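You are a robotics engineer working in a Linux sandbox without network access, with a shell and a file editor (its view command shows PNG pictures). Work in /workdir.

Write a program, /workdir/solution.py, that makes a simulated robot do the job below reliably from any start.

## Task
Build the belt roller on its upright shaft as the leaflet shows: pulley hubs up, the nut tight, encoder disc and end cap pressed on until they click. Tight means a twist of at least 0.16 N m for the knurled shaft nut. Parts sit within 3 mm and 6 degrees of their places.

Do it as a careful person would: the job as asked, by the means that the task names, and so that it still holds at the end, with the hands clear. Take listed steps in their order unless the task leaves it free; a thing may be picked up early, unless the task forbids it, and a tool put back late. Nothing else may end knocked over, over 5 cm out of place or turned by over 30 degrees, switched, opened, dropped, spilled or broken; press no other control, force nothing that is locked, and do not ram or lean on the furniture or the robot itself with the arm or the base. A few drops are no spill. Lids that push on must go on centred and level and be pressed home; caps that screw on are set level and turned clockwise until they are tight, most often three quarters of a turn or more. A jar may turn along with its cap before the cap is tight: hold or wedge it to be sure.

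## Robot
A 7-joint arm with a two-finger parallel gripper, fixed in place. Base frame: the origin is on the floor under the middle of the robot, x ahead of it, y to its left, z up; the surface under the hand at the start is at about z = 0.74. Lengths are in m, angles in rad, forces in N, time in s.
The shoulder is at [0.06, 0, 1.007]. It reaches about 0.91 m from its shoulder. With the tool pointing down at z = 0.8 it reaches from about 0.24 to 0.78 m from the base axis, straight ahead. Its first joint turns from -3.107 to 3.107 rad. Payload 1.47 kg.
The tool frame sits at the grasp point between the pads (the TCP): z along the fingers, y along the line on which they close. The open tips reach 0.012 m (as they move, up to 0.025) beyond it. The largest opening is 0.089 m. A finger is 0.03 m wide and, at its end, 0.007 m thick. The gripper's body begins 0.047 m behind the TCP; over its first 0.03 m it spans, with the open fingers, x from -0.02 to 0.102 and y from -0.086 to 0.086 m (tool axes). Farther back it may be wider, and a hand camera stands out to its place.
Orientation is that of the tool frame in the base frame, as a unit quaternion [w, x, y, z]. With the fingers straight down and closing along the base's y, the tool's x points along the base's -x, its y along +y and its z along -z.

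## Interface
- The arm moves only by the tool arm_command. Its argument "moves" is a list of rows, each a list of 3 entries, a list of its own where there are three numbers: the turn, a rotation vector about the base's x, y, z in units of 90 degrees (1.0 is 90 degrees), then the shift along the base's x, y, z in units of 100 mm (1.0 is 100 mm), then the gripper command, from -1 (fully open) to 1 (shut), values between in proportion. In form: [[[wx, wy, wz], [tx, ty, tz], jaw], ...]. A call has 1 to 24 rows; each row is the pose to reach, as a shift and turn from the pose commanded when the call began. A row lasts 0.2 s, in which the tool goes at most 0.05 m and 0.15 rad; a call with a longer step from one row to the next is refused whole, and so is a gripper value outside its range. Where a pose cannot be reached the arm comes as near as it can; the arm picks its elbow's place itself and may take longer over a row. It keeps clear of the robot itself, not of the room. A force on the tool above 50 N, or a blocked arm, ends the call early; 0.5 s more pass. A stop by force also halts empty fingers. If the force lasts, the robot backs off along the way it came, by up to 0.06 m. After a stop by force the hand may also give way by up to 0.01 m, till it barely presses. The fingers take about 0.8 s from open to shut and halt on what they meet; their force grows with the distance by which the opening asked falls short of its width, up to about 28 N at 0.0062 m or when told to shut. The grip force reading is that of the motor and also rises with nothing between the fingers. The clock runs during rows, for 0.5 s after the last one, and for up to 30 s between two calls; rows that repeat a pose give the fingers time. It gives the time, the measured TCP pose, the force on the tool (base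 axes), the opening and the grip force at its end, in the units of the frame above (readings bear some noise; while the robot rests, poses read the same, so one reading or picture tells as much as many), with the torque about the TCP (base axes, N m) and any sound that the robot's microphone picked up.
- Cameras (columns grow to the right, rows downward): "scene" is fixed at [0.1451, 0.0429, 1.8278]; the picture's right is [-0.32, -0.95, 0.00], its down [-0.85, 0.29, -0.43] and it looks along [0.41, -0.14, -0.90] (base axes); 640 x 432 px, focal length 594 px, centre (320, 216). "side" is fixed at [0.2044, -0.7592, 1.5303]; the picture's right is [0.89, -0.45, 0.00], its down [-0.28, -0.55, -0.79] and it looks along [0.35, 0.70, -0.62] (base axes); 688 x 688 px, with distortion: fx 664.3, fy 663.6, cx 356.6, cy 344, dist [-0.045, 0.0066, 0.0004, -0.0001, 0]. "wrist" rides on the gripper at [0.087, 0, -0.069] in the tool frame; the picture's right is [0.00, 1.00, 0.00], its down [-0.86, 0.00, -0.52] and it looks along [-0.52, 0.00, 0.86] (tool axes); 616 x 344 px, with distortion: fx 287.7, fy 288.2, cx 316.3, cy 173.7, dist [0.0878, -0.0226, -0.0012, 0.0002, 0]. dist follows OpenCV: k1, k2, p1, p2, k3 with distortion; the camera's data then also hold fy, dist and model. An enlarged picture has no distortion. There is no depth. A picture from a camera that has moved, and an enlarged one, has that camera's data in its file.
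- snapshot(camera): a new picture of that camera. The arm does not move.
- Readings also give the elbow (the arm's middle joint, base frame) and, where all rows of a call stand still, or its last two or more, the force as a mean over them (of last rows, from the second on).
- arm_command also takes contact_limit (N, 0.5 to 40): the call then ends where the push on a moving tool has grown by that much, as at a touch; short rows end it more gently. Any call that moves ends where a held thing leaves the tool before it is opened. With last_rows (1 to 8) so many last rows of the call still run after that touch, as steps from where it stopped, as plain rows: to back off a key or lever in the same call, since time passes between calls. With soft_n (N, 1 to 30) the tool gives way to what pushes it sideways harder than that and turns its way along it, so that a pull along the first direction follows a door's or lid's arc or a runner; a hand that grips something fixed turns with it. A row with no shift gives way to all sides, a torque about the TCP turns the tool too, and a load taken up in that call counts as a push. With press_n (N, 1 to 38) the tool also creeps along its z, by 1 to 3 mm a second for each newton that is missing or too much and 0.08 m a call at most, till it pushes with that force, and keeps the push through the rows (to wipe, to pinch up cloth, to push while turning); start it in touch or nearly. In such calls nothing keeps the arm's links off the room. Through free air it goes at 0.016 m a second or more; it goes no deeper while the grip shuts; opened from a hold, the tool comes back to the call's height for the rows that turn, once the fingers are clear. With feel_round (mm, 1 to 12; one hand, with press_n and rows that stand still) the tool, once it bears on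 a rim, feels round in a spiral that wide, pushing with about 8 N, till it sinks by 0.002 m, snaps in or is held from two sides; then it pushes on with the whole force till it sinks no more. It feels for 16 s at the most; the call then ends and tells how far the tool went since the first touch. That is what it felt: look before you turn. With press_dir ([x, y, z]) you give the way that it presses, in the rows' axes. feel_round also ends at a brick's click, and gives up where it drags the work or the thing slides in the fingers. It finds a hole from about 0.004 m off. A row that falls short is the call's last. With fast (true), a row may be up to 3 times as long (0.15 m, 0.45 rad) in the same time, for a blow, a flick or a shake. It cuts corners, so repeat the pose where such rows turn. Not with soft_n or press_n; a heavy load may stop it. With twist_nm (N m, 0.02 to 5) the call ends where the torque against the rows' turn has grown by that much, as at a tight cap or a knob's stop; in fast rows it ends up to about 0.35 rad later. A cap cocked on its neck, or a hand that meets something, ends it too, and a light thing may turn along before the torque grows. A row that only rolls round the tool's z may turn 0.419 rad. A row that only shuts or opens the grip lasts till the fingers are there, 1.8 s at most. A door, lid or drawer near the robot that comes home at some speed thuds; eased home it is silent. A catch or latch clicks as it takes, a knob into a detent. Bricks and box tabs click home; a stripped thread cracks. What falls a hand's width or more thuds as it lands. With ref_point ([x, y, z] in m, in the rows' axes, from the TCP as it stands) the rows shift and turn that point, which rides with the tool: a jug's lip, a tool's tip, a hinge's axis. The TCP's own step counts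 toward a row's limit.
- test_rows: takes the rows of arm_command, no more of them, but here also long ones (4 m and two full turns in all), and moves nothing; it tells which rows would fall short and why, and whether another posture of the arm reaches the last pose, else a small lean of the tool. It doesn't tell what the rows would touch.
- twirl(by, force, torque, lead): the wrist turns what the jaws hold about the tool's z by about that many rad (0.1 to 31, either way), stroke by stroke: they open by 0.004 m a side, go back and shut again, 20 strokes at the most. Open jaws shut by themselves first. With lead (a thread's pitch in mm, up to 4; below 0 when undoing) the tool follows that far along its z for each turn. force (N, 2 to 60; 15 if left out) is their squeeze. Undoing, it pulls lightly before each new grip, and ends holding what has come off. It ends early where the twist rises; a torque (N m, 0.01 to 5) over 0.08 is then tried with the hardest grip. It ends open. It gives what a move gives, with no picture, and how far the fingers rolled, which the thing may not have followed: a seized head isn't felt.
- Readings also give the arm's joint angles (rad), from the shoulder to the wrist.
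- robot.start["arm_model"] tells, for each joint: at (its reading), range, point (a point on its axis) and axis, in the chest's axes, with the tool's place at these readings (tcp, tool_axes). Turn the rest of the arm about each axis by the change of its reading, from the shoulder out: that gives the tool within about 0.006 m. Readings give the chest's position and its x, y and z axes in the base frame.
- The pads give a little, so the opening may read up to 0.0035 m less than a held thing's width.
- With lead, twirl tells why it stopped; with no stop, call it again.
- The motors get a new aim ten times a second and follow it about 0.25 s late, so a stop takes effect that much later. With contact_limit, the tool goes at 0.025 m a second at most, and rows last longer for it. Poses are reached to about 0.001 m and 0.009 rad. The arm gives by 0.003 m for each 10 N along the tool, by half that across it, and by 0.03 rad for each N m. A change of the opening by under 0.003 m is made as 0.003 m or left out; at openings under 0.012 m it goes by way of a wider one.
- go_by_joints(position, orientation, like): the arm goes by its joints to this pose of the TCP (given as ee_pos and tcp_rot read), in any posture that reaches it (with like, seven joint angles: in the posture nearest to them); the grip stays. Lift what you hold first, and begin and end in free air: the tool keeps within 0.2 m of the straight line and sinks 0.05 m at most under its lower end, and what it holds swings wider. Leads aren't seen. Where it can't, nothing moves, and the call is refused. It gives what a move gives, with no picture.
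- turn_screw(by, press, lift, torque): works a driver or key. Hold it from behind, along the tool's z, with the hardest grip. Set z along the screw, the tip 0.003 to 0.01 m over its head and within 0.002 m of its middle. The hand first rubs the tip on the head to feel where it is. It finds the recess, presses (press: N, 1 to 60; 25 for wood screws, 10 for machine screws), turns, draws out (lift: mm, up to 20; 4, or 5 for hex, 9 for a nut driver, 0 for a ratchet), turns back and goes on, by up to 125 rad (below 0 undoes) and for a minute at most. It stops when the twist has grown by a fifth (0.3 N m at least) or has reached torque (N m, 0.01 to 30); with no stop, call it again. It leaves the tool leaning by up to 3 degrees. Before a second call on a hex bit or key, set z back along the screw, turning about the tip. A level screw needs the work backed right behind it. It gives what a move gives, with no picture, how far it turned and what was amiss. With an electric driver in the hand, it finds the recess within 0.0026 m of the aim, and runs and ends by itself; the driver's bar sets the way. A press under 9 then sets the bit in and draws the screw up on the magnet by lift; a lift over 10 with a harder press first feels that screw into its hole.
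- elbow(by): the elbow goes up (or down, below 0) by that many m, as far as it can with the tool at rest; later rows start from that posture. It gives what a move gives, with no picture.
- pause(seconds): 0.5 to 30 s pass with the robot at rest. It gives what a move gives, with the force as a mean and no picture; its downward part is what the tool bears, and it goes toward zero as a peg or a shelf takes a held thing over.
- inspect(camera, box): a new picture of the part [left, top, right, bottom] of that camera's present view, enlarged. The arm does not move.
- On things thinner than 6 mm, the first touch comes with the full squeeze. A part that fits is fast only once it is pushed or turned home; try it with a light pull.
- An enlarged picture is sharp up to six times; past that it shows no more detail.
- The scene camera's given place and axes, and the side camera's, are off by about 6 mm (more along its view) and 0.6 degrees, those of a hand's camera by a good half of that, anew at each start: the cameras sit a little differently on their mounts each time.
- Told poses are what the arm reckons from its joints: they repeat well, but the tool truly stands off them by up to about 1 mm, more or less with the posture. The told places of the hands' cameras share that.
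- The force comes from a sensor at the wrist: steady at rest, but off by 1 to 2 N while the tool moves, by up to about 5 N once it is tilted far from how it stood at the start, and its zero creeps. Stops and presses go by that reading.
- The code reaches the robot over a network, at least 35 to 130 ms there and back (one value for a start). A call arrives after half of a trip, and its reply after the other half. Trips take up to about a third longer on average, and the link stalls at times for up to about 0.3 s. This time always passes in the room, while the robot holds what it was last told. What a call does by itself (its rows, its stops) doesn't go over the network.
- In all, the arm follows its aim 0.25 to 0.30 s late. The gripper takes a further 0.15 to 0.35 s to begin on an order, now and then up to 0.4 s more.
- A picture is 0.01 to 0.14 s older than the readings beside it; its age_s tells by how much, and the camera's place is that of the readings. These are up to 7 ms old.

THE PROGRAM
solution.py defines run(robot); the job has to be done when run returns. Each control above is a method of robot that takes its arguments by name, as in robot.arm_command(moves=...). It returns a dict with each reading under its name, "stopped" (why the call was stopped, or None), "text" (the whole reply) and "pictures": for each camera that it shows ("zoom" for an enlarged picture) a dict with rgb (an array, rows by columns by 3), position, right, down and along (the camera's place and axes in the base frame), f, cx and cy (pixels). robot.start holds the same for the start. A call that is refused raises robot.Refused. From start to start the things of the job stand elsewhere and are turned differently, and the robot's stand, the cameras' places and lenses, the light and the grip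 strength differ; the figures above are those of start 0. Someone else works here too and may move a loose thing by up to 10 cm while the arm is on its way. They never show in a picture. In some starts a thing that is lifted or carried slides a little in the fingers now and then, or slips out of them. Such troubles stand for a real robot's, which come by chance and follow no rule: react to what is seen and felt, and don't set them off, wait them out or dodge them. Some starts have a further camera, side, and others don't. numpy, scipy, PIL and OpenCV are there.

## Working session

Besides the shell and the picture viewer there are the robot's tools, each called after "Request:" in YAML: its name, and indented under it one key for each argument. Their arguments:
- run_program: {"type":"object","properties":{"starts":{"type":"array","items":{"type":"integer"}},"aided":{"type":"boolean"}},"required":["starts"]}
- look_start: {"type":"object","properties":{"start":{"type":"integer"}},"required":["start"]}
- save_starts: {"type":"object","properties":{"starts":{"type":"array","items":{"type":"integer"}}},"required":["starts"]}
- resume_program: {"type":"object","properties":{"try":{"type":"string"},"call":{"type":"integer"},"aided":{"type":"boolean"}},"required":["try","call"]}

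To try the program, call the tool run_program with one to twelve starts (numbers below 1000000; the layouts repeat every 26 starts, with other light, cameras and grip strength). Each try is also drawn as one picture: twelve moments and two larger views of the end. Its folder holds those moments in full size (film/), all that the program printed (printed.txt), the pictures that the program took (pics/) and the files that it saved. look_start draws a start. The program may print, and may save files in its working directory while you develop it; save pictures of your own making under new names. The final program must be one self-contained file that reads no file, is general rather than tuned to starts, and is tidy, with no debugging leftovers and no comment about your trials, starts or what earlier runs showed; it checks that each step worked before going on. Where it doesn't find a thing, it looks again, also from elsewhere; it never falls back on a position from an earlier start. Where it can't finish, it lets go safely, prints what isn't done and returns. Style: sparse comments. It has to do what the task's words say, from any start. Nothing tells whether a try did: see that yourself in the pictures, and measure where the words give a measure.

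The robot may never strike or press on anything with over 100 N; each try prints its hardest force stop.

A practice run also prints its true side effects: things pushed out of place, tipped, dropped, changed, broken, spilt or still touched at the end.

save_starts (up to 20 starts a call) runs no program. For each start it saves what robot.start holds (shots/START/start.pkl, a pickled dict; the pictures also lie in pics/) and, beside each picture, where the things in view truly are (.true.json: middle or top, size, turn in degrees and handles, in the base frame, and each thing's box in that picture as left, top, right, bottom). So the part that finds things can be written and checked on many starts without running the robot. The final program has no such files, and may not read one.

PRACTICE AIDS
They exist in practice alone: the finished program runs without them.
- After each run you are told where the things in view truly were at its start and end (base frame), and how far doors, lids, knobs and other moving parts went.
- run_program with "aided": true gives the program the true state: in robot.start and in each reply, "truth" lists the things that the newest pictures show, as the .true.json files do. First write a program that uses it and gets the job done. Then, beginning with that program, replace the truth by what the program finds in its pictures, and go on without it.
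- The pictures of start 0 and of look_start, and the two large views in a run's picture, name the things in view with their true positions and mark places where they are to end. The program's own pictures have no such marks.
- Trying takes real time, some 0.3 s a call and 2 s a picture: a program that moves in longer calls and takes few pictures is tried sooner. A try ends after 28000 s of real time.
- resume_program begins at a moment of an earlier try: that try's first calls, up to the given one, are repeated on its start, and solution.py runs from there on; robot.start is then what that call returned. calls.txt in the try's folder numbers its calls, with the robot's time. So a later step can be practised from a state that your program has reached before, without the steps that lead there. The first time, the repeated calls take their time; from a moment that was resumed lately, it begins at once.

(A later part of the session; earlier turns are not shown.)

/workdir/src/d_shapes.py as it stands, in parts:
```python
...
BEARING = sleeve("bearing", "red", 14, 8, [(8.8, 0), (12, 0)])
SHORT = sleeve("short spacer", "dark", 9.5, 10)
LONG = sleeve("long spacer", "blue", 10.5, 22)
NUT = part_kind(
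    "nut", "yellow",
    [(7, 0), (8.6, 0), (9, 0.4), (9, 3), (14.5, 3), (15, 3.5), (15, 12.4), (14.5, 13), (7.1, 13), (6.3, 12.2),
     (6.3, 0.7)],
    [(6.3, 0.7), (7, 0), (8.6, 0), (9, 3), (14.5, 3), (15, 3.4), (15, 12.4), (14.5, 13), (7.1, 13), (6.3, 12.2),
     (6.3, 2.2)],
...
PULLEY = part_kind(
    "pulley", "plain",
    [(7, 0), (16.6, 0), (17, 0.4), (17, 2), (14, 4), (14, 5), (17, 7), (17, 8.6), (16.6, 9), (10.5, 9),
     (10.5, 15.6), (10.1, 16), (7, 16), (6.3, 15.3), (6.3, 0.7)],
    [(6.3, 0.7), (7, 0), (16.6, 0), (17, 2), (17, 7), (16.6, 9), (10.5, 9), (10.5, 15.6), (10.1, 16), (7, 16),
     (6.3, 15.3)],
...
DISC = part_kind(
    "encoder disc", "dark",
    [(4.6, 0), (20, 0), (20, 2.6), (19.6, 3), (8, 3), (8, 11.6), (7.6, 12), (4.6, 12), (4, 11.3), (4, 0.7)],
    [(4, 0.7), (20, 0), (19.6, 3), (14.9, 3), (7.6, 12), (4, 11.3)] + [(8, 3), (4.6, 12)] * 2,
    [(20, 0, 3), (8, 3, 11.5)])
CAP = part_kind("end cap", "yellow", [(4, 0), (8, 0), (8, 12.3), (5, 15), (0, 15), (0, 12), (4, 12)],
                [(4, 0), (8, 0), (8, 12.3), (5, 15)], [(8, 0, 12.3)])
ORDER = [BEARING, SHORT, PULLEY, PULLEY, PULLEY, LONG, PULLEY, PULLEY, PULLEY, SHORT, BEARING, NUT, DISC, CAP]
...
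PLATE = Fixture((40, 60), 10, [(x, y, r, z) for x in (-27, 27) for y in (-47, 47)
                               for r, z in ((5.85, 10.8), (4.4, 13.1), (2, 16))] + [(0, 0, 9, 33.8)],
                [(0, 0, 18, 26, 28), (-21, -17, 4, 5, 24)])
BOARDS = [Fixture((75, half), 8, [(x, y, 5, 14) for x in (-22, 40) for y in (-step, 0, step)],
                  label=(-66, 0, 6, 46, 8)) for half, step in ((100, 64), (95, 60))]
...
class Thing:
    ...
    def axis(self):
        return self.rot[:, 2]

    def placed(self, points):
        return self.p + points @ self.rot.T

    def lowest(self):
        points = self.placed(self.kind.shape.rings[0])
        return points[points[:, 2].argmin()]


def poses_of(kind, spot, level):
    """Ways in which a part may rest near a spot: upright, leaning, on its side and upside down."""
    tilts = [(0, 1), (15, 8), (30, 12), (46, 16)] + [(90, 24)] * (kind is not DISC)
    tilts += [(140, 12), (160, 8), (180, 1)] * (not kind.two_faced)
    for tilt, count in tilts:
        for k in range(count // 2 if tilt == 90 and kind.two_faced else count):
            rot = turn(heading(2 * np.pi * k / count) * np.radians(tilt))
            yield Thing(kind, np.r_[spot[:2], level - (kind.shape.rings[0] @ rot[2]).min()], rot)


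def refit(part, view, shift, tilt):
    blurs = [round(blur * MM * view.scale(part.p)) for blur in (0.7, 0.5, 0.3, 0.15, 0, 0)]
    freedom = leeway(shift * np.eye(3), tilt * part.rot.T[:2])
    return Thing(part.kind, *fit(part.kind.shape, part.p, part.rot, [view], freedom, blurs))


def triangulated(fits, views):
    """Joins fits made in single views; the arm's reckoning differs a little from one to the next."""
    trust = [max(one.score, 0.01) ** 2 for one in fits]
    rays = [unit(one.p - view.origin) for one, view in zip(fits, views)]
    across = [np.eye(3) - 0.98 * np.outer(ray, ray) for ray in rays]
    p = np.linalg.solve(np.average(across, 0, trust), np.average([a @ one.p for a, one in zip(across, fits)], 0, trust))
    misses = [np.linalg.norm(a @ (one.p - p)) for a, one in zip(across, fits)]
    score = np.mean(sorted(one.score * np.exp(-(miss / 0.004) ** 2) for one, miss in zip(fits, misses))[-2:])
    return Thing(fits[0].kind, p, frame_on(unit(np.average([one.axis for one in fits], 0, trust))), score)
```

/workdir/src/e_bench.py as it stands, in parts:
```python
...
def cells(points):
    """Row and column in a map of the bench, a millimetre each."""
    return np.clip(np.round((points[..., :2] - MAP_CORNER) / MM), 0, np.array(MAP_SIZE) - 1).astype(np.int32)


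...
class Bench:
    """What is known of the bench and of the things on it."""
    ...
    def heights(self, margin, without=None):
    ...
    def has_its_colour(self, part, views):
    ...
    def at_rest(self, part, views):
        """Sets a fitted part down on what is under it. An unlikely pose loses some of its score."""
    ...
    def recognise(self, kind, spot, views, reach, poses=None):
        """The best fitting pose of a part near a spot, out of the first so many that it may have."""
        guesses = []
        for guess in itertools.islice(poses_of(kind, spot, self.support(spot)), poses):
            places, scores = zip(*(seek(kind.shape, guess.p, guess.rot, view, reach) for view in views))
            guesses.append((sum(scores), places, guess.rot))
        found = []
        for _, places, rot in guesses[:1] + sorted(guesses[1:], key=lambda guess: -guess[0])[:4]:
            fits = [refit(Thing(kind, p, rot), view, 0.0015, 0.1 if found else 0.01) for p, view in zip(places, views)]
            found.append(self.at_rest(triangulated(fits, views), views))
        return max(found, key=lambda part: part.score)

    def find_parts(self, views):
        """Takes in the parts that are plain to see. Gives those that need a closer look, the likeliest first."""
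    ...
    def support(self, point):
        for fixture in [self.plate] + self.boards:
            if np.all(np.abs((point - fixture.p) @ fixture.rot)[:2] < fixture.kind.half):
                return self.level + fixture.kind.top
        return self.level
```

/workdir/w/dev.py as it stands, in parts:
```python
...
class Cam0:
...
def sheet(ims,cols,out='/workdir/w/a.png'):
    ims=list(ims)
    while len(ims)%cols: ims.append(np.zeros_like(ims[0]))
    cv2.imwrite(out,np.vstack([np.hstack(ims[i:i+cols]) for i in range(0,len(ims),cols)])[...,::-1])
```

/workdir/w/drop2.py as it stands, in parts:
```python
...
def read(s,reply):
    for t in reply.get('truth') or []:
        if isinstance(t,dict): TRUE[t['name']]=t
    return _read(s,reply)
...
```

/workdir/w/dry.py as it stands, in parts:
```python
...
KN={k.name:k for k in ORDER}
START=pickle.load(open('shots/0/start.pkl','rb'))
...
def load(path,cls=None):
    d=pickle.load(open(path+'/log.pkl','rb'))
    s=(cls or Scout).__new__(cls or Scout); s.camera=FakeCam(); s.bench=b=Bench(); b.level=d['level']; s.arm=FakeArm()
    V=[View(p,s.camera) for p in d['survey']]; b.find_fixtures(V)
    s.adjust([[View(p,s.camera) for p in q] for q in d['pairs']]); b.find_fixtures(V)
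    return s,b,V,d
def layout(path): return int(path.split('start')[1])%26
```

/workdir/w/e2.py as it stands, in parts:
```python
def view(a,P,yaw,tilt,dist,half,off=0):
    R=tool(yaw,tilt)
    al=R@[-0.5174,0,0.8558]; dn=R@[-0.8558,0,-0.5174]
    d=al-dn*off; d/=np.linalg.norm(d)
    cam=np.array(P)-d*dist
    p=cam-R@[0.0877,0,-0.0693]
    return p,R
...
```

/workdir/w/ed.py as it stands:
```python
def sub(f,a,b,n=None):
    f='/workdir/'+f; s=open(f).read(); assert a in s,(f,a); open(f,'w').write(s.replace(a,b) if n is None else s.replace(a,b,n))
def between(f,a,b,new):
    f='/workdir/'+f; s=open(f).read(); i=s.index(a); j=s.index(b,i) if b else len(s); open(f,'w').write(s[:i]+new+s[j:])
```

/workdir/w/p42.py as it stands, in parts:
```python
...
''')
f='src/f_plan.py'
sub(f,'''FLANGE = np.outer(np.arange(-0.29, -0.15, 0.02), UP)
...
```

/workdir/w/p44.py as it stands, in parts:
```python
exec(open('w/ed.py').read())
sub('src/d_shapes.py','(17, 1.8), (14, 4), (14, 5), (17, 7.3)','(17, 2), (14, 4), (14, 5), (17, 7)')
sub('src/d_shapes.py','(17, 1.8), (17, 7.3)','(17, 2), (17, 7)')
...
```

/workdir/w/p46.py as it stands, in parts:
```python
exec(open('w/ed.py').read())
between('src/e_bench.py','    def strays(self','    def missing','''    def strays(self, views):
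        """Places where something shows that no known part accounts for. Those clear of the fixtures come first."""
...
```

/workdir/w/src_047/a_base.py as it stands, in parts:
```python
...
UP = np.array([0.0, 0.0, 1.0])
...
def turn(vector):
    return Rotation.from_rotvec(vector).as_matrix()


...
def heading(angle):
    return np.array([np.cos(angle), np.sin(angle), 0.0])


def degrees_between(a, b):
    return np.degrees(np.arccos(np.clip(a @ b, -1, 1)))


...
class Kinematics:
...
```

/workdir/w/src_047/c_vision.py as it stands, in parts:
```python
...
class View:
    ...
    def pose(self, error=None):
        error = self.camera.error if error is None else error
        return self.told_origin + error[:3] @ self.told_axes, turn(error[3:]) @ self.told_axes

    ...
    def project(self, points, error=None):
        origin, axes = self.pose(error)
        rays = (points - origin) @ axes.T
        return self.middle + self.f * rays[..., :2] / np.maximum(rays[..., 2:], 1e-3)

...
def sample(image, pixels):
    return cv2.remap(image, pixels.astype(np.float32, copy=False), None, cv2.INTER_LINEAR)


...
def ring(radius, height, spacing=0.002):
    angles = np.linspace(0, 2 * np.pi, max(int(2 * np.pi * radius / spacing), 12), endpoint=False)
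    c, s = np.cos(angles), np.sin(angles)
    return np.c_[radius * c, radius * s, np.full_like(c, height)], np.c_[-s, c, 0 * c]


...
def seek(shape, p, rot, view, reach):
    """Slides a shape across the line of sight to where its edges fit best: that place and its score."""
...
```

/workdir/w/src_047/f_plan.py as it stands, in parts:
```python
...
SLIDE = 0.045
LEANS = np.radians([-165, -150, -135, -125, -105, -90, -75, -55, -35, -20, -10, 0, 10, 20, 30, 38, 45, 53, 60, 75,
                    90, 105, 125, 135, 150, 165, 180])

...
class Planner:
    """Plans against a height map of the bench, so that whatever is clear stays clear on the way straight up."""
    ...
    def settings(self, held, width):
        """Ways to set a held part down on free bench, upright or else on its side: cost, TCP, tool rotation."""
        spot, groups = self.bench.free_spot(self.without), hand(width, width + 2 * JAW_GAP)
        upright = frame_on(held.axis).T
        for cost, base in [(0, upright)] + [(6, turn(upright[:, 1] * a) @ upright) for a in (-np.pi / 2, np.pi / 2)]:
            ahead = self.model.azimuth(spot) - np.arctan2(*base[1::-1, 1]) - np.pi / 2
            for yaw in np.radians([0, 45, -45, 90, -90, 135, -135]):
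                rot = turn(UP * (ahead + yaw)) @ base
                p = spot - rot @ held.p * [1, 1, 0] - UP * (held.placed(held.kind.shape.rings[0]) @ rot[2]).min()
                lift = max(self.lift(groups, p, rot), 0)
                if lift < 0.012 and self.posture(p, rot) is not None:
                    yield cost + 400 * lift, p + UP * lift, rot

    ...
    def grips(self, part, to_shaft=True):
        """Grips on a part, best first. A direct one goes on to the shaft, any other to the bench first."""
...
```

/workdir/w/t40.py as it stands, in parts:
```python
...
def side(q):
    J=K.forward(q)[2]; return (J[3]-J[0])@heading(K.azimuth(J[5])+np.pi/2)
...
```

```bash
cd /workdir && for s in 156 164 157; do echo == $s; grep -E "DROP|GAVE|study (STRAY )?(enc|end)|truth|set down|TROUBLE in (choose|pick|look)|SHUT" runs/048_start$s/trace.txt | sed 's/moved.*score/score/; s/^\[\([0-9]*\) [0-9]*s\]/\1/' | awk '/truth/{printf " |%s\n",substr($0,index($0,"truth")+5); next} /study/{printf "%s",$0; next} {print}' | cut -c1-130 | grep "end cap" | awk '{k=$0; sub(/^[0-9]+ /,"",k); if (k!=p) print; p=k}' | head -24; done; cat w/sim.py | head -60
```

```text
== 156
1042 study end cap [0.5718 0.051  0.7472] score 0.74 tilt 0 | [0.571, 0.051, 0.747] 0
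1046 TROUBLE in pick the end cap has moved
1081 study end cap [0.6093 0.1092 0.7472] score 0.73 tilt 0 | [0.571, 0.051, 0.747] 0
1087 study end cap [0.6092 0.1093 0.7472] score 0.74 tilt 0 | [0.571, 0.051, 0.747] 0
1104 DROP end cap [ 0.713  -0.0551  0.9901]
1140 study end cap [ 0.7332 -0.0465  0.7478] score 0.43 tilt 89 | [0.571, 0.051, 0.747] 0
1147 study end cap [ 0.733  -0.0466  0.7478] score 0.49 tilt 90 | [0.571, 0.051, 0.747] 0
1166 DROP end cap [ 0.6327 -0.167   0.8535]
1207 study end cap [ 0.4707 -0.0074  0.7478] score 0.49 tilt 91 | [0.571, 0.051, 0.747] 0
1212 study end cap [ 0.4709 -0.0075  0.7478] score 0.49 tilt 91 | [0.571, 0.051, 0.747] 0
1249 study end cap [ 0.4709 -0.0073  0.7478] score 0.57 tilt 91 | [0.571, 0.051, 0.747] 0
1267 DROP end cap [ 0.6855 -0.035   0.9432]
1304 study end cap [ 0.7101 -0.0236  0.7472] score 0.61 tilt 180 | [0.571, 0.051, 0.747] 0
1312 study end cap [ 0.7102 -0.0235  0.7472] score 0.60 tilt 180 | [0.571, 0.051, 0.747] 0
1330 set down end cap [ 0.453  -0.0344  0.7463]
1337 study end cap [ 0.4448 -0.0343  0.7472] score 0.64 tilt 180 | [0.571, 0.051, 0.747] 0
1355 set down end cap [ 0.4516 -0.0348  0.7461]
1362 study end cap [ 0.4439 -0.0338  0.7472] score 0.65 tilt 180 | [0.571, 0.051, 0.747] 0
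1377 set down end cap [ 0.4602 -0.0353  0.7521]
1386 study end cap [ 0.4632 -0.0312  0.7478] score 0.48 tilt 91 | [0.571, 0.051, 0.747] 0
1406 DROP end cap [ 0.5837 -0.1096  0.8473]
1441 study end cap [ 0.5818 -0.1072  0.7472] score 0.72 tilt 0 | [0.571, 0.051, 0.747] 0
== 164
1021 study end cap [ 0.469  -0.1169  0.7474] score 0.78 tilt 0 | [0.469, -0.117, 0.747] 0
1037 DROP end cap [ 0.6042 -0.0072  0.8857]
1072 study end cap [0.8344 0.2467 0.7474] score 0.73 tilt 0 | [0.469, -0.117, 0.747] 0
1078 study end cap [0.8346 0.2467 0.7474] score 0.74 tilt 0 | [0.469, -0.117, 0.747] 0
1094 DROP end cap [ 0.5984 -0.0104  0.975 ]
1135 study end cap [0.4872 0.1439 0.7479] score 0.47 tilt 91 | [0.469, -0.117, 0.747] 0
1141 study end cap [0.4871 0.1438 0.7479] score 0.47 tilt 91 | [0.469, -0.117, 0.747] 0
1161 DROP end cap [ 0.5863 -0.0726  0.8676]
1196 study end cap [ 0.5326 -0.0083  0.7474] score 0.78 tilt 0 | [0.469, -0.117, 0.747] 0
1202 study end cap [ 0.5327 -0.0086  0.7474] score 0.76 tilt 0 | [0.469, -0.117, 0.747] 0
1220 DROP end cap [ 0.667  -0.1475  0.9293]
1254 study end cap [ 0.6628 -0.1451  0.7474] score 0.70 tilt 0 | [0.469, -0.117, 0.747] 0
== 157
3012 study end cap [ 0.5436 -0.2685  0.7469] score 0.75 tilt 0 | [0.544, -0.269, 0.747] 0
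3031 DROP end cap [0.7272 0.0508 0.9898]
3069 study end cap [ 0.7438 -0.0691  0.7476] score 0.41 tilt 92 | [0.744, -0.07, 0.748] 90
3208 study end cap [ 0.744  -0.0691  0.7475] score 0.40 tilt 91 | [0.744, -0.07, 0.748] 90
3316 study end cap [ 0.7437 -0.0692  0.7476] score 0.41 tilt 92 | [0.744, -0.07, 0.748] 90
3363 study end cap [ 0.7441 -0.069   0.7476] score 0.48 tilt 92 | [0.744, -0.07, 0.748] 90
3401 study end cap [ 0.7438 -0.0691  0.7476] score 0.49 tilt 92 | [0.744, -0.07, 0.748] 90
3401 TROUBLE in choose no end cap is in sight that the fingers can get at
3439 study end cap [ 0.744  -0.0692  0.7475] score 0.42 tilt 91 | [0.744, -0.07, 0.748] 90
3568 study end cap [ 0.7438 -0.0692  0.7475] score 0.40 tilt 91 | [0.744, -0.07, 0.748] 90
3688 study end cap [ 0.7438 -0.0692  0.7476] score 0.41 tilt 92 | [0.744, -0.07, 0.748] 90
3736 study end cap [ 0.744  -0.0692  0.7476] score 0.49 tilt 92 | [0.744, -0.07, 0.748] 90
3736 TROUBLE in choose no end cap is in sight that the fingers can get at
3774 study end cap [ 0.7439 -0.0691  0.7475] score 0.42 tilt 91 | [0.744, -0.07, 0.748] 90
3894 study end cap [ 0.7437 -0.0692  0.7476] score 0.41 tilt 92 | [0.744, -0.07, 0.748] 90
4035 study end cap [ 0.7437 -0.0689  0.7475] score 0.43 tilt 91 | [0.744, -0.07, 0.748] 90
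4116 study end cap [ 0.7438 -0.0693  0.7476] score 0.48 tilt 92 | [0.744, -0.07, 0.748] 90
4116 TROUBLE in choose no end cap is in sight that the fingers can get at
4154 study end cap [ 0.7438 -0.0689  0.7475] score 0.41 tilt 91 | [0.744, -0.07, 0.748] 90
4278 study end cap [ 0.7439 -0.0691  0.7475] score 0.41 tilt 91 | [0.744, -0.07, 0.748] 90
4418 study end cap [ 0.7438 -0.0688  0.7475] score 0.41 tilt 91 | [0.744, -0.07, 0.748] 90
4454 GAVE UP end cap
4461 study end cap [ 0.7437 -0.0694  0.7476] score 0.50 tilt 92 | [0.744, -0.07, 0.748] 90
4461 TROUBLE in choose no end cap is in sight that the fingers can get at
# planning-only dry run of the whole job
exec(open('w/dry.py').read())
class SimArm(FakeArm):
    def __init__(s,job):
        FakeArm.__init__(s); s.job=job; s.force=np.zeros(3); s.sounds=[]; s.high=0; s.bad=0; s.near=9; s.q2=0; s.swings=0
    def rows(s,shift,spin=(0,0,0),**k):
        return s.move(s.p+np.array(shift,float),turn(np.array(spin,float))@s.rot)
    def move(s,p,rot=None,**k):
        rot=s.rot if rot is None else rot; sp=turn_between(s.rot,rot)
        n=int(np.linalg.norm(p-s.p)/0.012+np.linalg.norm(sp)/0.06)+1
        pl=s.job.planner(); low=9
        for f in np.linspace(0,1,n+1)[1:]:
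            q=s.model.follow(s.q,s.p+f*(p-s.p),turn(f*sp)@s.rot)
            if q is not None:
                s.q=q; _,_,J,A=s.model.forward(q); L=np.vstack([J[5]+FOREARM@A[4:6],(J[5]+J[6])/2]); d=L-s.job.bench.tip; d[:,2]=np.maximum(d[:,2],0)
                s.near=min(s.near,np.linalg.norm(d,axis=1).min()); s.q2=max(s.q2,abs(q[2]))
            else: s.bad+=1
        s.p,s.rot=p,rot; s.path.append(p)
    def jaws(s,w):
        s.width=s.opening=w
        if w==0 and s.job.grip: s.opening=s.job.grip.width-0.001
    def swing(s,q): s.q=q; s.p,s.rot=s.model.forward(q)[:2]; s.swings+=1
    def settle(s,*a): pass
    def call(s,*a,**k): pass
class FakeView:
    def __init__(v,s): v.origin=s.arm.p+s.arm.rot@s.camera.place
    project=lambda v,p:p
    on_plane=lambda v,p,h:p
class Sim(Job):
    def study(s,part,kinds=None): assert len(list(itertools.islice(s.close_views(part),2)))==2
    def sight(s,part,reach,view): return Thing(part.kind,part.p,part.rot,1)
    def is_on_shaft(s,kind,b): next(s.close_views(Thing(kind,np.r_[s.bench.tip[:2],b+kind.height/2],np.eye(3)),1)); return True
    def has_clicked(s): return True
    def look_in_hand(s): pass
    def travel(s,p,rot,load=None,sink=0):
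        import inspect
        r=Job.travel(s,p,rot,load,sink)
        if not r: s.notes.append('NOWAY-'+[f.function for f in inspect.stack()[1:] if f.function not in('go','<genexpr>')][0])
        return r
    def survey(s,views=()): s.fails+=1; s.get_ready(); assert s.fails<1
    def tighten(s): s.straddle(0.042,s.bench.rest_for(NUT)+0.002); s.withdraw(0.042)
    def press_home(s): return True
    def prepare(s): pass
    def hover(s):
        r=Job.hover(s); g=s.grip
        s.notes.append(f"{s.held.kind.name[:3]}:{np.degrees(np.arctan2(g.held.axis[0],-g.held.axis[2])):.0f}/{(r-s.held.kind.height/2-s.bench.rest_for(s.held.kind))*1000:.0f}"); return r
    def set_down(s):
        s.notes.append('set-'+s.held.kind.name[:3]); Job.set_down(s); t=s.bench.parts[-1]; t.p[2]+=s.bench.level-t.lowest()[2]
for path in sys.argv[1:]:
    s,b,V,d=load(path,Sim); s.arm=SimArm(s); s.held=s.grip=None; s.tried_grips=[]; s.camera.look=lambda *a,s=s: FakeView(s); s.fails=0; s.notes=[]
    [b.parts.append(p) for p in filter(b.is_new,b.find_parts(V))]; t0=time.time()
    print(path,len(b.parts),[(p.kind.name,round(degrees_between(p.axis,UP))) for p in b.parts if p.axis[2]<0.99])
    try: s.build()
    except Exception as e:
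        import traceback; print(repr(e))
    print('  ',' '.join(s.notes),'| moves',len(s.arm.path),'bad',s.arm.bad,'near',round(s.arm.near,3),'q2',round(s.arm.q2,1),'swings',s.arm.swings,'t',round(time.time()-t0))
```

```bash
cd /workdir && export OMP_NUM_THREADS=1 && ls -la runs/048_start15*/log.pkl && cat > w/t44.py <<'E'
exec(open('w/dry.py').read())
out=[]
for st in (156,157,164):
    s,b,V,d=load(f'runs/048_start{st}')
    seen=[]
    for name,t,i in d['drops']:
        nm,p,rot,vs=d['close'][i]
        key=(name,tuple(np.round(p,2)))
        if len(vs)>=2 and seen.count(key)<1:
            seen.append(key)
            out.append(dict(tag=st,name=name,true=t,p=p,rot=rot,vs=vs,error=s.camera.error,level=b.level,mat=b.mat,plate=(b.plate.p,b.plate.rot),boards=[(BOARDS.index(x.kind),x.p,x.rot) for x in b.boards],tip=b.tip))
    del d,V
print(len(out)); pickle.dump(out,open('w/drops.pkl','wb'))
ims=[]
for o in out:
    if o['tag']==157 and (o['name']=='end cap' and abs(o['p'][0]-0.744)<0.003 and len(ims)<6 or o['true'].get('tilt')==91) or o['tag']==156 and not ims and o['true']['tilt']>100:
        print(o['name'],o['p'],o['rot'][:,2],o['true'],o['plate'],o['boards'][0][1],o['tip'])
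        for v in o['vs'][:2]: ims.append(cv2.resize((255*(v['rgb']/255.)**0.6).astype(np.uint8),(616,344)))
sheet(ims[:8],2)
E
python w/t44.py 2>&1 | cut -c1-420
```

```text
-rw-r--r-- 1 agent agent  243770562 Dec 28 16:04 runs/048_start156/log.pkl
-rw-r--r-- 1 agent agent 1045431935 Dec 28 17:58 runs/048_start157/log.pkl
70
encoder disc [0.7433 0.0349 0.7476] [-0.204   0.1722 -0.9637] {'name': 'encoder disc', 'centre': [0.743, 0.036, 0.748], 'size': [0.04, 0.04, 0.012], 'yaw': 20.0, 'tilt': 162, 'foot_top_z': [0.734, 0.763]} (array([ 0.6355, -0.0557,  0.7397]), array([[ 1.    ,  0.0022,  0.    ],
       [-0.0022,  1.    ,  0.    ],
       [ 0.    ,  0.    ,  1.    ]])) [0.719  0.1444 0.7397] [ 0.6353 -0.0554  0.9657]
encoder disc [ 0.4555 -0.1091  0.7602] [ 0.2672  0.9636 -0.0057] {'name': 'encoder disc', 'centre': [0.454, -0.108, 0.76], 'size': [0.04, 0.04, 0.012], 'yaw': -13.0, 'tilt': 91, 'foot_top_z': [0.732, 0.788]} (array([ 0.6846, -0.0543,  0.7394]), array([[ 1.    , -0.0006,  0.    ],
       [ 0.0006,  1.    ,  0.    ],
       [ 0.    ,  0.    ,  1.    ]])) [0.6937 0.1599 0.7394] [ 0.6848 -0.0545  0.9652]
encoder disc [ 0.4508 -0.1087  0.7484] [-0.3112 -0.3739 -0.8737] {'name': 'encoder disc', 'centre': [0.454, -0.108, 0.76], 'size': [0.04, 0.04, 0.012], 'yaw': -13.0, 'tilt': 91, 'foot_top_z': [0.732, 0.788]} (array([ 0.6846, -0.0543,  0.7394]), array([[ 1.    , -0.0006,  0.    ],
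       [ 0.0006,  1.    ,  0.    ],
       [ 0.    ,  0.    ,  1.    ]])) [0.6937 0.1599 0.7394] [ 0.6848 -0.0545  0.9652]
```

View /workdir/w/a.png

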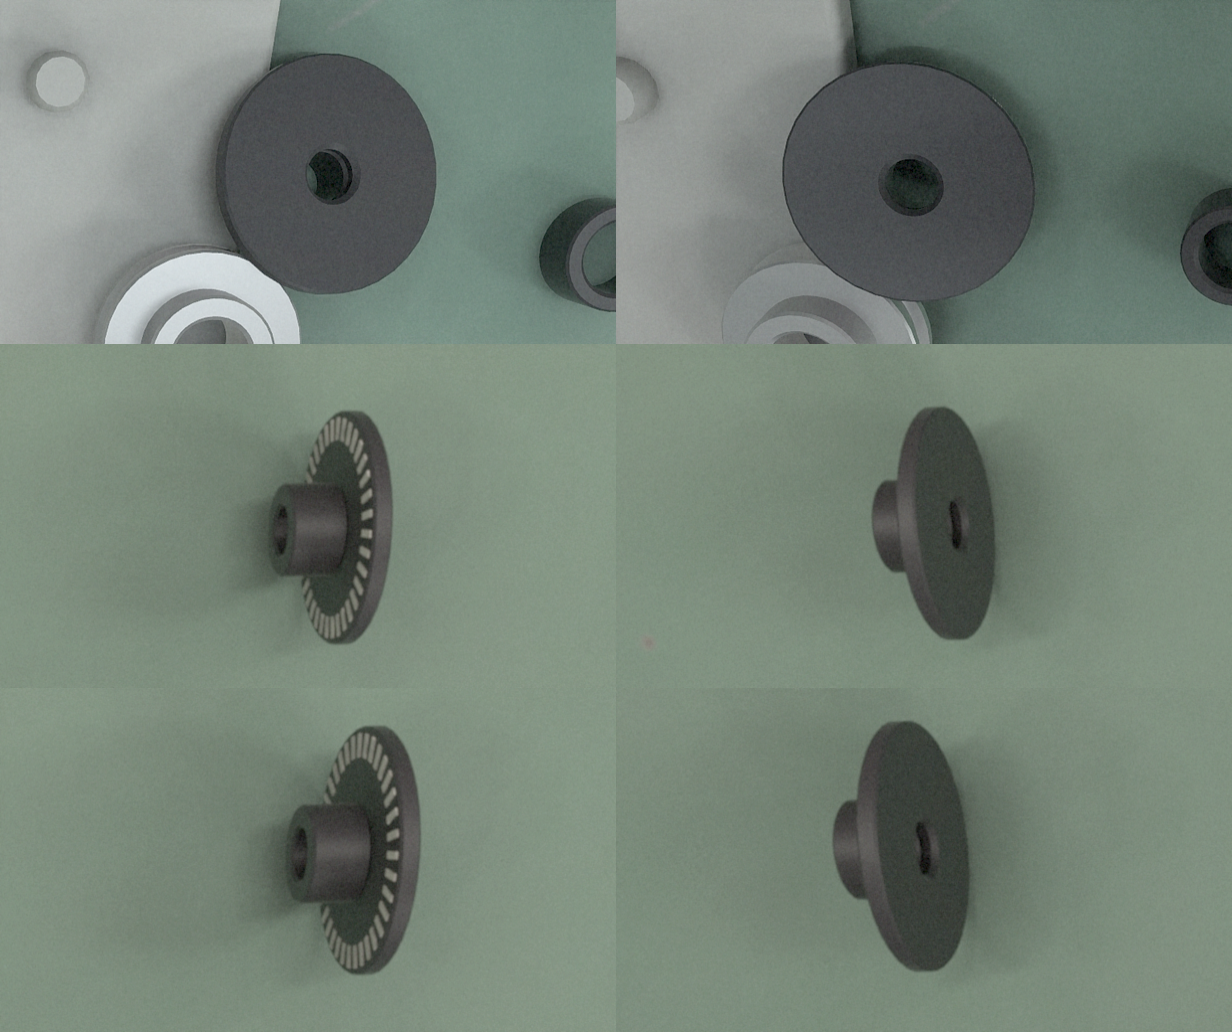

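```bash
cd /workdir && export OMP_NUM_THREADS=1 && sed -n '/^\[1312 /,/^\[1386 /p' runs/048_start156/trace.txt | grep -v settled | cut -c1-210 | head -24; rm runs/048_start157/log.pkl; df -h /workdir | tail -1; cat > w/t45.py <<'E'
exec(open('w/dry.py').read())
import multiprocessing as mp
paths={}
for p in sorted(glob.glob('runs/03[0-5]_*')+glob.glob('runs/04[4-7]_*')):
    if os.path.exists(p+'/log.pkl') and os.path.getsize(p+'/log.pkl')<2.5e8: paths[layout(p)]=p
def one(path):
    try: s,b,V,d=load(path)
    except Exception as e: return None
    [b.parts.append(p) for p in filter(b.is_new,b.find_parts(V))]
    return dict(layout=layout(path),level=b.level,back=b.back,tip=b.tip,mat=b.mat,room=b.room.astype(np.float16),to_wall=b.to_wall.astype(np.float16),plate=(b.plate.p,b.plate.rot),boards=[(BOARDS.index(x.kind),x.p,x.rot) for x in b.boards],parts=[(p.kind.name,p.p,p.rot) for p in b.parts])
with mp.get_context('fork').Pool(2) as pool: R=[r for r in pool.map(one,list(paths.values()),1) if r]
pickle.dump(R,open('w/benches.pkl','wb')); print([(r['layout'],len(r['parts']),r['tip'][:2].round(2).tolist()) for r in R])
E
time python w/t45.py
```

```text
[1312 2112s] study end cap [ 0.7102 -0.0235  0.7472] moved [0.1 0.1 0. ] score 0.60 tilt 180
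[1312 2112s]    truth [0.571, 0.051, 0.747] 0
[1317 2121s]   sight 0.60 [-0.2  0.3  0. ]
[1322 2127s]   in hand 0.42 [-7.2  0.  28.8] -141.0 planned [-7.1  0.  26.2] -125.0 w 0.016 open 0.0159 direct False cost 16.2 q [ 0.   0.6  0.1  1.9 -1.7  0.8  2.3]
[1328 2135s]     arm_command {'contact_limit': 3} [ 0.4602 -0.0348  0.7751] [182.3 -21.1] F [-0.5  0.5  0.4] open 0.0159 stopped in row 12: the force on the tool changed by as much as was ask
[1330 2141s] set down end cap [ 0.453  -0.0344  0.7463]
[1337 2149s] study end cap [ 0.4448 -0.0343  0.7472] moved [-8.1  0.1  0.9] score 0.64 tilt 180
[1337 2149s]    truth [0.571, 0.051, 0.747] 0
[1341 2157s]   sight 0.59 [-0.5 -0.1  0. ]
[1349 2166s]   in hand 0.42 [-8.3  0.3 28.6] -140.3 planned [-8.6  0.  25.5] -125.0 w 0.016 open 0.0159 direct False cost 16.1 q [ 1.1 -0.7 -1.7  2.7  1.1  0.3 -2.5]
[1353 2171s]     arm_command {'contact_limit': 3} [ 0.46   -0.0351  0.7747] [183.7 -20.7] F [-0.3  0.6  1. ] open 0.0159 stopped in row 12: the force on the tool changed by as much as was ask
[1355 2177s] set down end cap [ 0.4516 -0.0348  0.7461]
[1362 2185s] study end cap [ 0.4439 -0.0338  0.7472] moved [-7.7  1.   1.1] score 0.65 tilt 180
[1362 2185s]    truth [0.571, 0.051, 0.747] 0
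[1366 2192s]   sight 0.59 [-0.2  0.2  0. ]
[1371 2198s]   in hand 0.43 [-10.4   0.3  27.1] -122.8 planned [-8.6  0.  25.5] -125.0 w 0.016 open 0.0159 direct False cost 16.1 q [ 1.  -1.1 -2.   2.8 -0.7  0.1 -1.1]
[1375 2204s]     arm_command {'contact_limit': 3} [ 0.4779 -0.02    0.7693] [175.1 -20.2] F [-1.1 -0.4  1.2] open 0.0159 stopped in row 11: the force on the tool changed by as much as was ask
[1377 2210s] set down end cap [ 0.4602 -0.0353  0.7521]
[1379 2217s] ready [ 0.  -0.6 -0.   2.3  0.   1.1 -0. ]
[1386 2226s] study end cap [ 0.4632 -0.0312  0.7478] moved [ 3.   4.  -4.3] score 0.48 tilt 91
/dev/vda        252G   13G   69G  16% /
[(1, 14, [0.68, -0.05]), (2, 14, [0.64, 0.09]), (3, 14, [0.63, 0.04]), (4, 14, [0.68, -0.06]), (5, 14, [0.63, 0.09]), (6, 14, [0.63, -0.11]), (7, 14, [0.64, 0.09]), (8, 14, [0.64, -0.05]), (10, 14, [0.63, 0.05]), (11, 14, [0.64, 0.04]), (12, 14, [0.63, -0.01]), (13, 14, [0.63, 0.04]), (14, 14, [0.69, -0.05]), (15, 14, [0.64, 0.09]), (16, 13, [0.64, -0.01]), (17, 14, [0.69, 0.04]), (18, 14, [0.64, 0.19]), (19, 14, [0.63, 0.1]), (21, 14, [0.64, -0.01]), (22, 14, [0.64, 0.05]), (23, 14, [0.64, -0.06]), (20, 14, [0.69, -0.0]), (24, 14, [0.63, -0.06]), (25, 14, [0.63, -0.11]), (9, 14, [0.68, -0.05])]
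real	7m20.843s
user	13m31.832s
sys	0m4.764s
```

```bash
cd /workdir && export OMP_NUM_THREADS=1 && python - <<'E'
exec(open('w/ed.py').read())
sub('src/d_shapes.py','''    tilts = [(0, 1), (15, 8), (30, 12), (46, 16)] + [(90, 24)] * (kind is not DISC)
    tilts += [(140, 12), (160, 8), (180, 1)] * (not kind.two_faced)
''','''    tilts = [(0, 1), (15, 8), (30, 12), (46, 16), (90, 24)] + [(140, 12), (160, 8), (180, 1)] * (not kind.two_faced)
''')
sub('src/d_shapes.py','''def triangulated(''','''def stripe_vote(disc, view):
    """The encoder's stripes are on its hub side: 1 if they show and that side faces the camera, -1 if the other."""
    shade = sample(view.rgb, view.project(disc.placed(ring(0.017, -0.003, 0.0005)[0]))[None])[0, :, 1]
    striped = np.linalg.norm(np.fft.rfft(shade)[32:45]) > 0.07 * shade.sum()
    return striped * np.sign(disc.axis @ (view.origin - disc.p))


def triangulated(''')
sub('src/e_bench.py','''            found.append(self.at_rest(triangulated(fits, views), views))
''','''            found.append(self.at_rest(triangulated(fits, views), views))
            if kind is DISC:
                found[-1].score += 0.1 * np.mean([stripe_vote(*pair) for pair in zip(fits, views)])
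''')
sub('src/f_plan.py','''upright or else on its side: cost, TCP, tool rotation."""''','''as near upright as may be: cost, TCP, tool rotation."""''')
sub('src/f_plan.py','''        for cost, base in [(0, upright)] + [(6, turn(upright[:, 1] * a) @ upright) for a in (-np.pi / 2, np.pi / 2)]:
''','''        for cost, tilt in ((0, 0), (4, -70), (4, 70), (10, -90), (10, 90)):
            base = turn(upright[:, 1] * np.radians(tilt)) @ upright
''')
sub('src/f_plan.py','''LEANS = np.radians([-165, -150, -135, -125, -105, -90, -75, -55, -35, -20, -10, 0, 10, 20, 30, 38, 45, 53, 60, 75,
                    90, 105, 125, 135, 150, 165, 180])''','''LEANS = np.radians([-165, -150, -135, -125, -118, -105, -90, -75, -55, -35, -20, -10, 0, 10, 20, 30, 38, 45, 53, 60,
                    75, 90, 105, 118, 125, 135, 150, 165, 180])''')
E
cat > w/t46.py <<'E'
exec(open('w/dry.py').read())
def bench_of(o):
    b=Bench(); b.level=o['level']; b.mat=o['mat']; b.tip=o['tip']; b.plate=Thing(PLATE,*o['plate']); b.boards=[Thing(BOARDS[k],p,r) for k,p,r in o['boards']]; return b
D=pickle.load(open('w/drops.pkl','rb'))
for path,p,vs,e,l,m,pl,bo,t in pickle.load(open('w/disc.pkl','rb')): D.append(dict(tag=path[-3:],name='encoder disc',true={'centre':p,'tilt':-1},p=p,vs=vs,error=e,level=l,mat=m,plate=pl,boards=bo,tip=t))
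for o in D:
    if o['name']!='encoder disc': continue
    b=bench_of(o); views=[View(v,Cam0(o['error'])) for v in o['vs']][:2]
    f=b.recognise(DISC,o['p'],views,0.008)
    if np.linalg.norm(np.array(o['true']['centre'])-o['p'])>0.015 or o['true']['tilt']==180 and f.axis[2]<-0.99 and f.score>0.45: continue
    sp=[np.abs(np.fft.rfft(sample(v.rgb, v.project(f.placed(ring(0.017, -0.003, 0.0005)[0]))[None])[0, :, 1])) for v in views]
    print(o['tag'],o['true']['tilt'],f.p,round(degrees_between(f.axis,UP)),round(f.score,2),b.has_its_colour(f,views),[(int(x[10:].argmax()+10),round(np.linalg.norm(x[32:45])/x[0],3)) for x in sp])
E
python w/t46.py; python w/sim2.py enc end pul nut 2>&1 | grep -E " (180|155|90 0) " | cut -c1-150
```

```text
156 0 [0.5152 0.0744 0.7457] 0 0.51 True [(36, 0.346), (36, 0.391)]
156 162 [0.7433 0.0355 0.7475] 165 0.45 True [(29, 0.01), (39, 0.012)]
156 162 [0.7435 0.0351 0.7476] 164 0.45 True [(52, 0.012), (65, 0.011)]
156 150 [0.4647 0.0879 0.7457] 180 0.54 True [(93, 0.011), (34, 0.01)]
157 0 [ 0.7463 -0.0166  0.7454] 0 0.58 True [(36, 0.308), (36, 0.329)]
157 15 [ 0.7441 -0.0714  0.7504] 15 0.4 True [(36, 0.323), (36, 0.34)]
157 16 [ 0.7534 -0.0643  0.7509] 0 0.13 True [(37, 0.34), (43, 0.299)]
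157 16 [ 0.7534 -0.0648  0.7499] 0 0.15 True [(36, 0.374), (41, 0.309)]
157 91 [ 0.4536 -0.1077  0.7593] 91 0.47 True [(37, 0.194), (13, 0.012)]
157 91 [ 0.4533 -0.1075  0.7593] 91 0.44 True [(38, 0.211), (18, 0.015)]
164 0 [ 0.4996 -0.1964  0.7459] 0 0.59 True [(36, 0.365), (36, 0.316)]
164 149 [0.51   0.0957 0.7459] 180 0.57 True [(106, 0.007), (11, 0.012)]
164 91 [ 0.423  -0.0466  0.7459] 0 0.01 True [(10, 0.016), (11, 0.013)]
164 90 [ 0.4096 -0.0797  0.7603] 85 0.06 True [(11, 0.014), (15, 0.014)]
164 91 [0.4014 0.0001 0.7492] 143 0.05 True [(10, 0.017), (17, 0.015)]
156 -1 [ 0.6936 -0.0999  0.7509] 15 0.39 True [(36, 0.353), (36, 0.4)]
104 -1 [0.5153 0.0752 0.7461] 0 0.57 True [(36, 0.335), (36, 0.388)]
152 -1 [0.4559 0.0036 0.7462] 0 0.58 True [(36, 0.363), (36, 0.355)]
154 -1 [ 0.4839 -0.1497  0.7455] 0 0.6 True [(36, 0.344), (36, 0.292)]
165 -1 [0.7783 0.0098 0.7456] 0 0.63 True [(36, 0.319), (36, 0.325)]
157 -1 [ 0.7463 -0.0164  0.7455] 0 0.59 True [(36, 0.305), (36, 0.322)]
pulley 180 0 (0.52, 0.3) ok set-pul pul:38/63 bad 0 t 8
pulley 180 0 (0.76, -0.3) ok set-pul pul:38/63 bad 0 t 11
pulley 90 0 (0.52, 0.3) ok pul:60/0 bad 0 t 4
pulley 155 0 (0.52, 0.3) ok set-pul pul:38/63 bad 0 t 9
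pulley 155 90 (0.52, 0.3) ok set-pul pul:38/63 bad 0 t 7
pulley 155 180 (0.52, 0.3) ok set-pul pul:38/63 bad 0 t 6
nut 180 0 (0.52, 0.3) ok set-nut nut:-10/0 bad 0 t 8
nut 180 0 (0.76, -0.3) ok set-nut nut:-90/0 bad 0 t 10
nut 90 0 (0.52, 0.3) ok nut:45/0 bad 0 t 4
encoder disc 180 0 (0.52, 0.3) ok enc:-118/0 bad 0 t 5
encoder disc 180 0 (0.76, -0.3) ok set-enc enc:30/0 bad 0 t 11
encoder disc 155 0 (0.52, 0.3) ok enc:118/0 bad 0 t 4
encoder disc 155 90 (0.52, 0.3) ok enc:118/0 bad 0 t 5
encoder disc 155 180 (0.52, 0.3) ok enc:118/0 bad 0 t 5
end cap 180 0 (0.52, 0.3) ok set-end end:-10/0 bad 0 t 8
end cap 180 0 (0.76, -0.3) ok set-end end:-10/0 bad 0 t 11
end cap 90 0 (0.52, 0.3) ok end:45/0 bad 0 t 4
```

```bash
cd /workdir && export OMP_NUM_THREADS=1 && python - <<'E'
exec(open('w/ed.py').read())
between('src/d_shapes.py','def stripe_vote','def triangulated','''def stripe_score(part, view):
    """The encoder disc has 36 stripes on its hub side. Where they show, they speak for or against its pose."""
    if part.kind is not DISC:
        return 0.0
    shade = sample(view.rgb, view.project(part.placed(ring(0.017, -0.003, 0.0005)[0]))[None])[0, :, 1]
    striped = np.linalg.norm(np.fft.rfft(shade)[31:42]) > 0.07 * shade.sum()
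    return 0.1 * striped * np.sign(part.axis @ (view.origin - part.p))


''')
between('src/e_bench.py','        guesses = []\n        for guess in itertools.islice(poses_of','        return max(found, key','''        guesses = []
        for guess in itertools.islice(poses_of(kind, spot, self.support(spot)), poses):
            places, scores = zip(*(seek(kind.shape, guess.p, guess.rot, view, reach) for view in views))
            rough = [Thing(kind, p, guess.rot) for p in places]
            guesses.append((sum(scores) + 2 * sum(map(stripe_score, rough, views)), rough))
        found = []
        for _, rough in guesses[:1] + sorted(guesses[1:], key=lambda guess: -guess[0])[:4]:
            fits = [refit(part, view, 0.0015, 0.1 if found else 0.01) for part, view in zip(rough, views)]
            found.append(self.at_rest(triangulated(fits, views), views))
            found[-1].score += np.mean(list(map(stripe_score, fits, views)))
''')
E
python w/t46.py | grep -v " 0 0.5"
cat > w/mc.py <<'E'
# how often a fallen part has no grip
exec(open('w/dry.py').read())
import multiprocessing as mp
for a in sys.argv[2:]: exec(open(a).read())
B=pickle.load(open('w/benches.pkl','rb')); MODEL=Kinematics(START)
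def bench_of(o):
    b=Bench(); b.level=o['level']; b.mat=o['mat']; b.tip=o['tip']; b.back=o['back']; b.room=o['room'].astype(np.float32); b.to_wall=o['to_wall'].astype(np.float32)
    b.plate=Thing(PLATE,*o['plate']); b.boards=[Thing(BOARDS[k],p,r) for k,p,r in o['boards']]; return b
def case(i):
    g=np.random.default_rng(i); o=B[i%len(B)]; b=bench_of(o); n=int(g.integers(14)); b.stack=ORDER[:n]; kind=ORDER[n]
    parts=[Thing(KN[a],p,r) for a,p,r in o['parts']]; g.shuffle(parts)
    for k in ORDER[:n+1]:
        x=[p for p in parts if p.kind is k]
        if x: parts.remove(x[0])
    b.parts=parts; H=b.heights(0.0005)
    while True:
        spot=b.tip+abs(g.normal(0.03,0.09))*heading(g.uniform(0,7))
        tilt=g.choice({BEARING:[0,0,0,90],SHORT:[0,0,90],LONG:[0,90,90],PULLEY:[0,0,180,90],NUT:[0,180,180,90],DISC:[0,180],CAP:[0,90,90,180]}[kind])
        rot=turn(heading(g.uniform(0,7))*np.radians(tilt)); sup=b.support(spot)
        t=Thing(kind,np.r_[spot[:2],sup-(kind.shape.rings[0]@rot[2]).min()],rot); pts=t.placed(kind.shape.rings[0])
        if np.all(H[tuple(cells(pts).T)]<=pts[:,2]+0.0003) and b.to_wall[tuple(cells(spot))]>0.02: break
    b.parts.append(t); return b,t,tilt
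def verdict(b,t):
    return 'ok' if next(Planner(b,MODEL,t).grips(t),None) else 'none'
if len(sys.argv)>2 and 'verdict2' in globals(): verdict=verdict2
def one(i):
    b,t,tilt=case(i); t0=time.time(); r=verdict(b,t)
    near=min([np.linalg.norm((p.p-t.p)[:2]) for p in b.parts if p is not t]+[1])
    return i,r,f'{i} {r} {t.kind.name} {tilt} off {((t.p-b.tip)[:2]*1000).round()} D {np.linalg.norm((t.p-MODEL.shoulder)[:2]):.2f} z {t.lowest()[2]-b.level:.3f} near {near:.3f} t {time.time()-t0:.0f}'
if __name__=='__main__' and sys.argv[1]!='-':
    with mp.get_context('fork').Pool(2) as pool: R=pool.map(one,eval(sys.argv[1]),1)
    print('\n'.join(r[2] for r in R if r[1]!='ok')); print([r[0] for r in R if r[1]!='ok'],len(R))
E
time timeout 570 python w/mc.py 'range(200)'
```

```text
156 162 [0.7433 0.0355 0.7475] 165 0.45 True [(29, 0.01), (39, 0.012)]
156 162 [0.7435 0.0351 0.7476] 164 0.45 True [(52, 0.012), (65, 0.011)]
156 150 [0.4647 0.0879 0.7457] 180 0.54 True [(93, 0.011), (34, 0.01)]
157 15 [ 0.7441 -0.0714  0.7504] 15 0.41 True [(36, 0.324), (36, 0.34)]
157 16 [ 0.7538 -0.0652  0.7507] 16 0.34 True [(36, 0.383), (36, 0.398)]
157 16 [ 0.7536 -0.0654  0.7507] 16 0.33 True [(36, 0.384), (36, 0.398)]
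157 91 [ 0.4536 -0.1077  0.7593] 91 0.47 True [(37, 0.194), (13, 0.012)]
157 91 [ 0.4533 -0.1075  0.7593] 91 0.44 True [(38, 0.211), (18, 0.015)]
164 149 [0.51   0.0957 0.7459] 180 0.57 True [(106, 0.007), (11, 0.012)]
164 91 [ 0.423  -0.0466  0.7459] 0 0.01 True [(10, 0.016), (11, 0.013)]
164 90 [ 0.4096 -0.0797  0.7603] 85 0.06 True [(11, 0.014), (15, 0.014)]
164 91 [0.4014 0.0001 0.7492] 143 0.05 True [(10, 0.017), (17, 0.015)]
156 -1 [ 0.6936 -0.0999  0.7509] 15 0.4 True [(36, 0.353), (36, 0.401)]
154 -1 [ 0.4839 -0.1497  0.7455] 0 0.6 True [(36, 0.344), (36, 0.292)]
165 -1 [0.7783 0.0098 0.7456] 0 0.63 True [(36, 0.319), (36, 0.325)]
25 none pulley 180 off [39.  8.] D 0.67 z 0.010 near 0.037 t 1
28 none short spacer 90 off [67. 33.] D 0.69 z 0.000 near 0.175 t 2
29 none end cap 90 off [-37.   7.] D 0.55 z 0.010 near 1.000 t 1
44 none short spacer 0 off [36.  8.] D 0.61 z 0.010 near 0.090 t 3
75 none short spacer 0 off [ 38. -22.] D 0.67 z 0.010 near 0.065 t 3
79 none short spacer 90 off [50. 17.] D 0.63 z 0.000 near 0.062 t 2
96 none nut 90 off [ 37. -24.] D 0.66 z 0.010 near 0.143 t 1
112 none pulley 0 off [212.  77.] D 0.84 z 0.000 near 0.156 t 2
116 none pulley 90 off [114.  35.] D 0.73 z 0.000 near 0.086 t 1
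153 none short spacer 0 off [31. 19.] D 0.66 z 0.010 near 0.185 t 3
177 none short spacer 90 off [-54.   3.] D 0.52 z 0.000 near 0.130 t 1
191 none short spacer 0 off [32. 20.] D 0.64 z 0.010 near 0.066 t 4
197 none end cap 90 off [ 31. -10.] D 0.61 z 0.010 near 1.000 t 1
[25, 28, 29, 44, 75, 79, 96, 112, 116, 153, 177, 191, 197] 200
real	1m19.003s
user	2m26.582s
sys	0m4.391s
```

```bash
cd /workdir && diff -r w/src_047 src | grep -c '^[<>]' && export OMP_NUM_THREADS=1 && cat > w/v1.py <<'E'
JAW_GAP=0.002
E
timeout 500 python w/mc.py '[25, 28, 29, 44, 75, 79, 96, 112, 116, 153, 177, 191, 197]' w/v1.py
```

```text
39
25 none pulley 180 off [39.  8.] D 0.67 z 0.010 near 0.037 t 2
28 none short spacer 90 off [67. 33.] D 0.69 z 0.000 near 0.175 t 2
75 none short spacer 0 off [ 38. -22.] D 0.67 z 0.010 near 0.065 t 3
79 none short spacer 90 off [50. 17.] D 0.63 z 0.000 near 0.062 t 2
112 none pulley 0 off [212.  77.] D 0.84 z 0.000 near 0.156 t 3
116 none pulley 90 off [114.  35.] D 0.73 z 0.000 near 0.086 t 1
153 none short spacer 0 off [31. 19.] D 0.66 z 0.010 near 0.185 t 3
191 none short spacer 0 off [32. 20.] D 0.64 z 0.010 near 0.066 t 4
197 none end cap 90 off [ 31. -10.] D 0.61 z 0.010 near 1.000 t 1
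[25, 28, 75, 79, 112, 116, 153, 191, 197] 13
```

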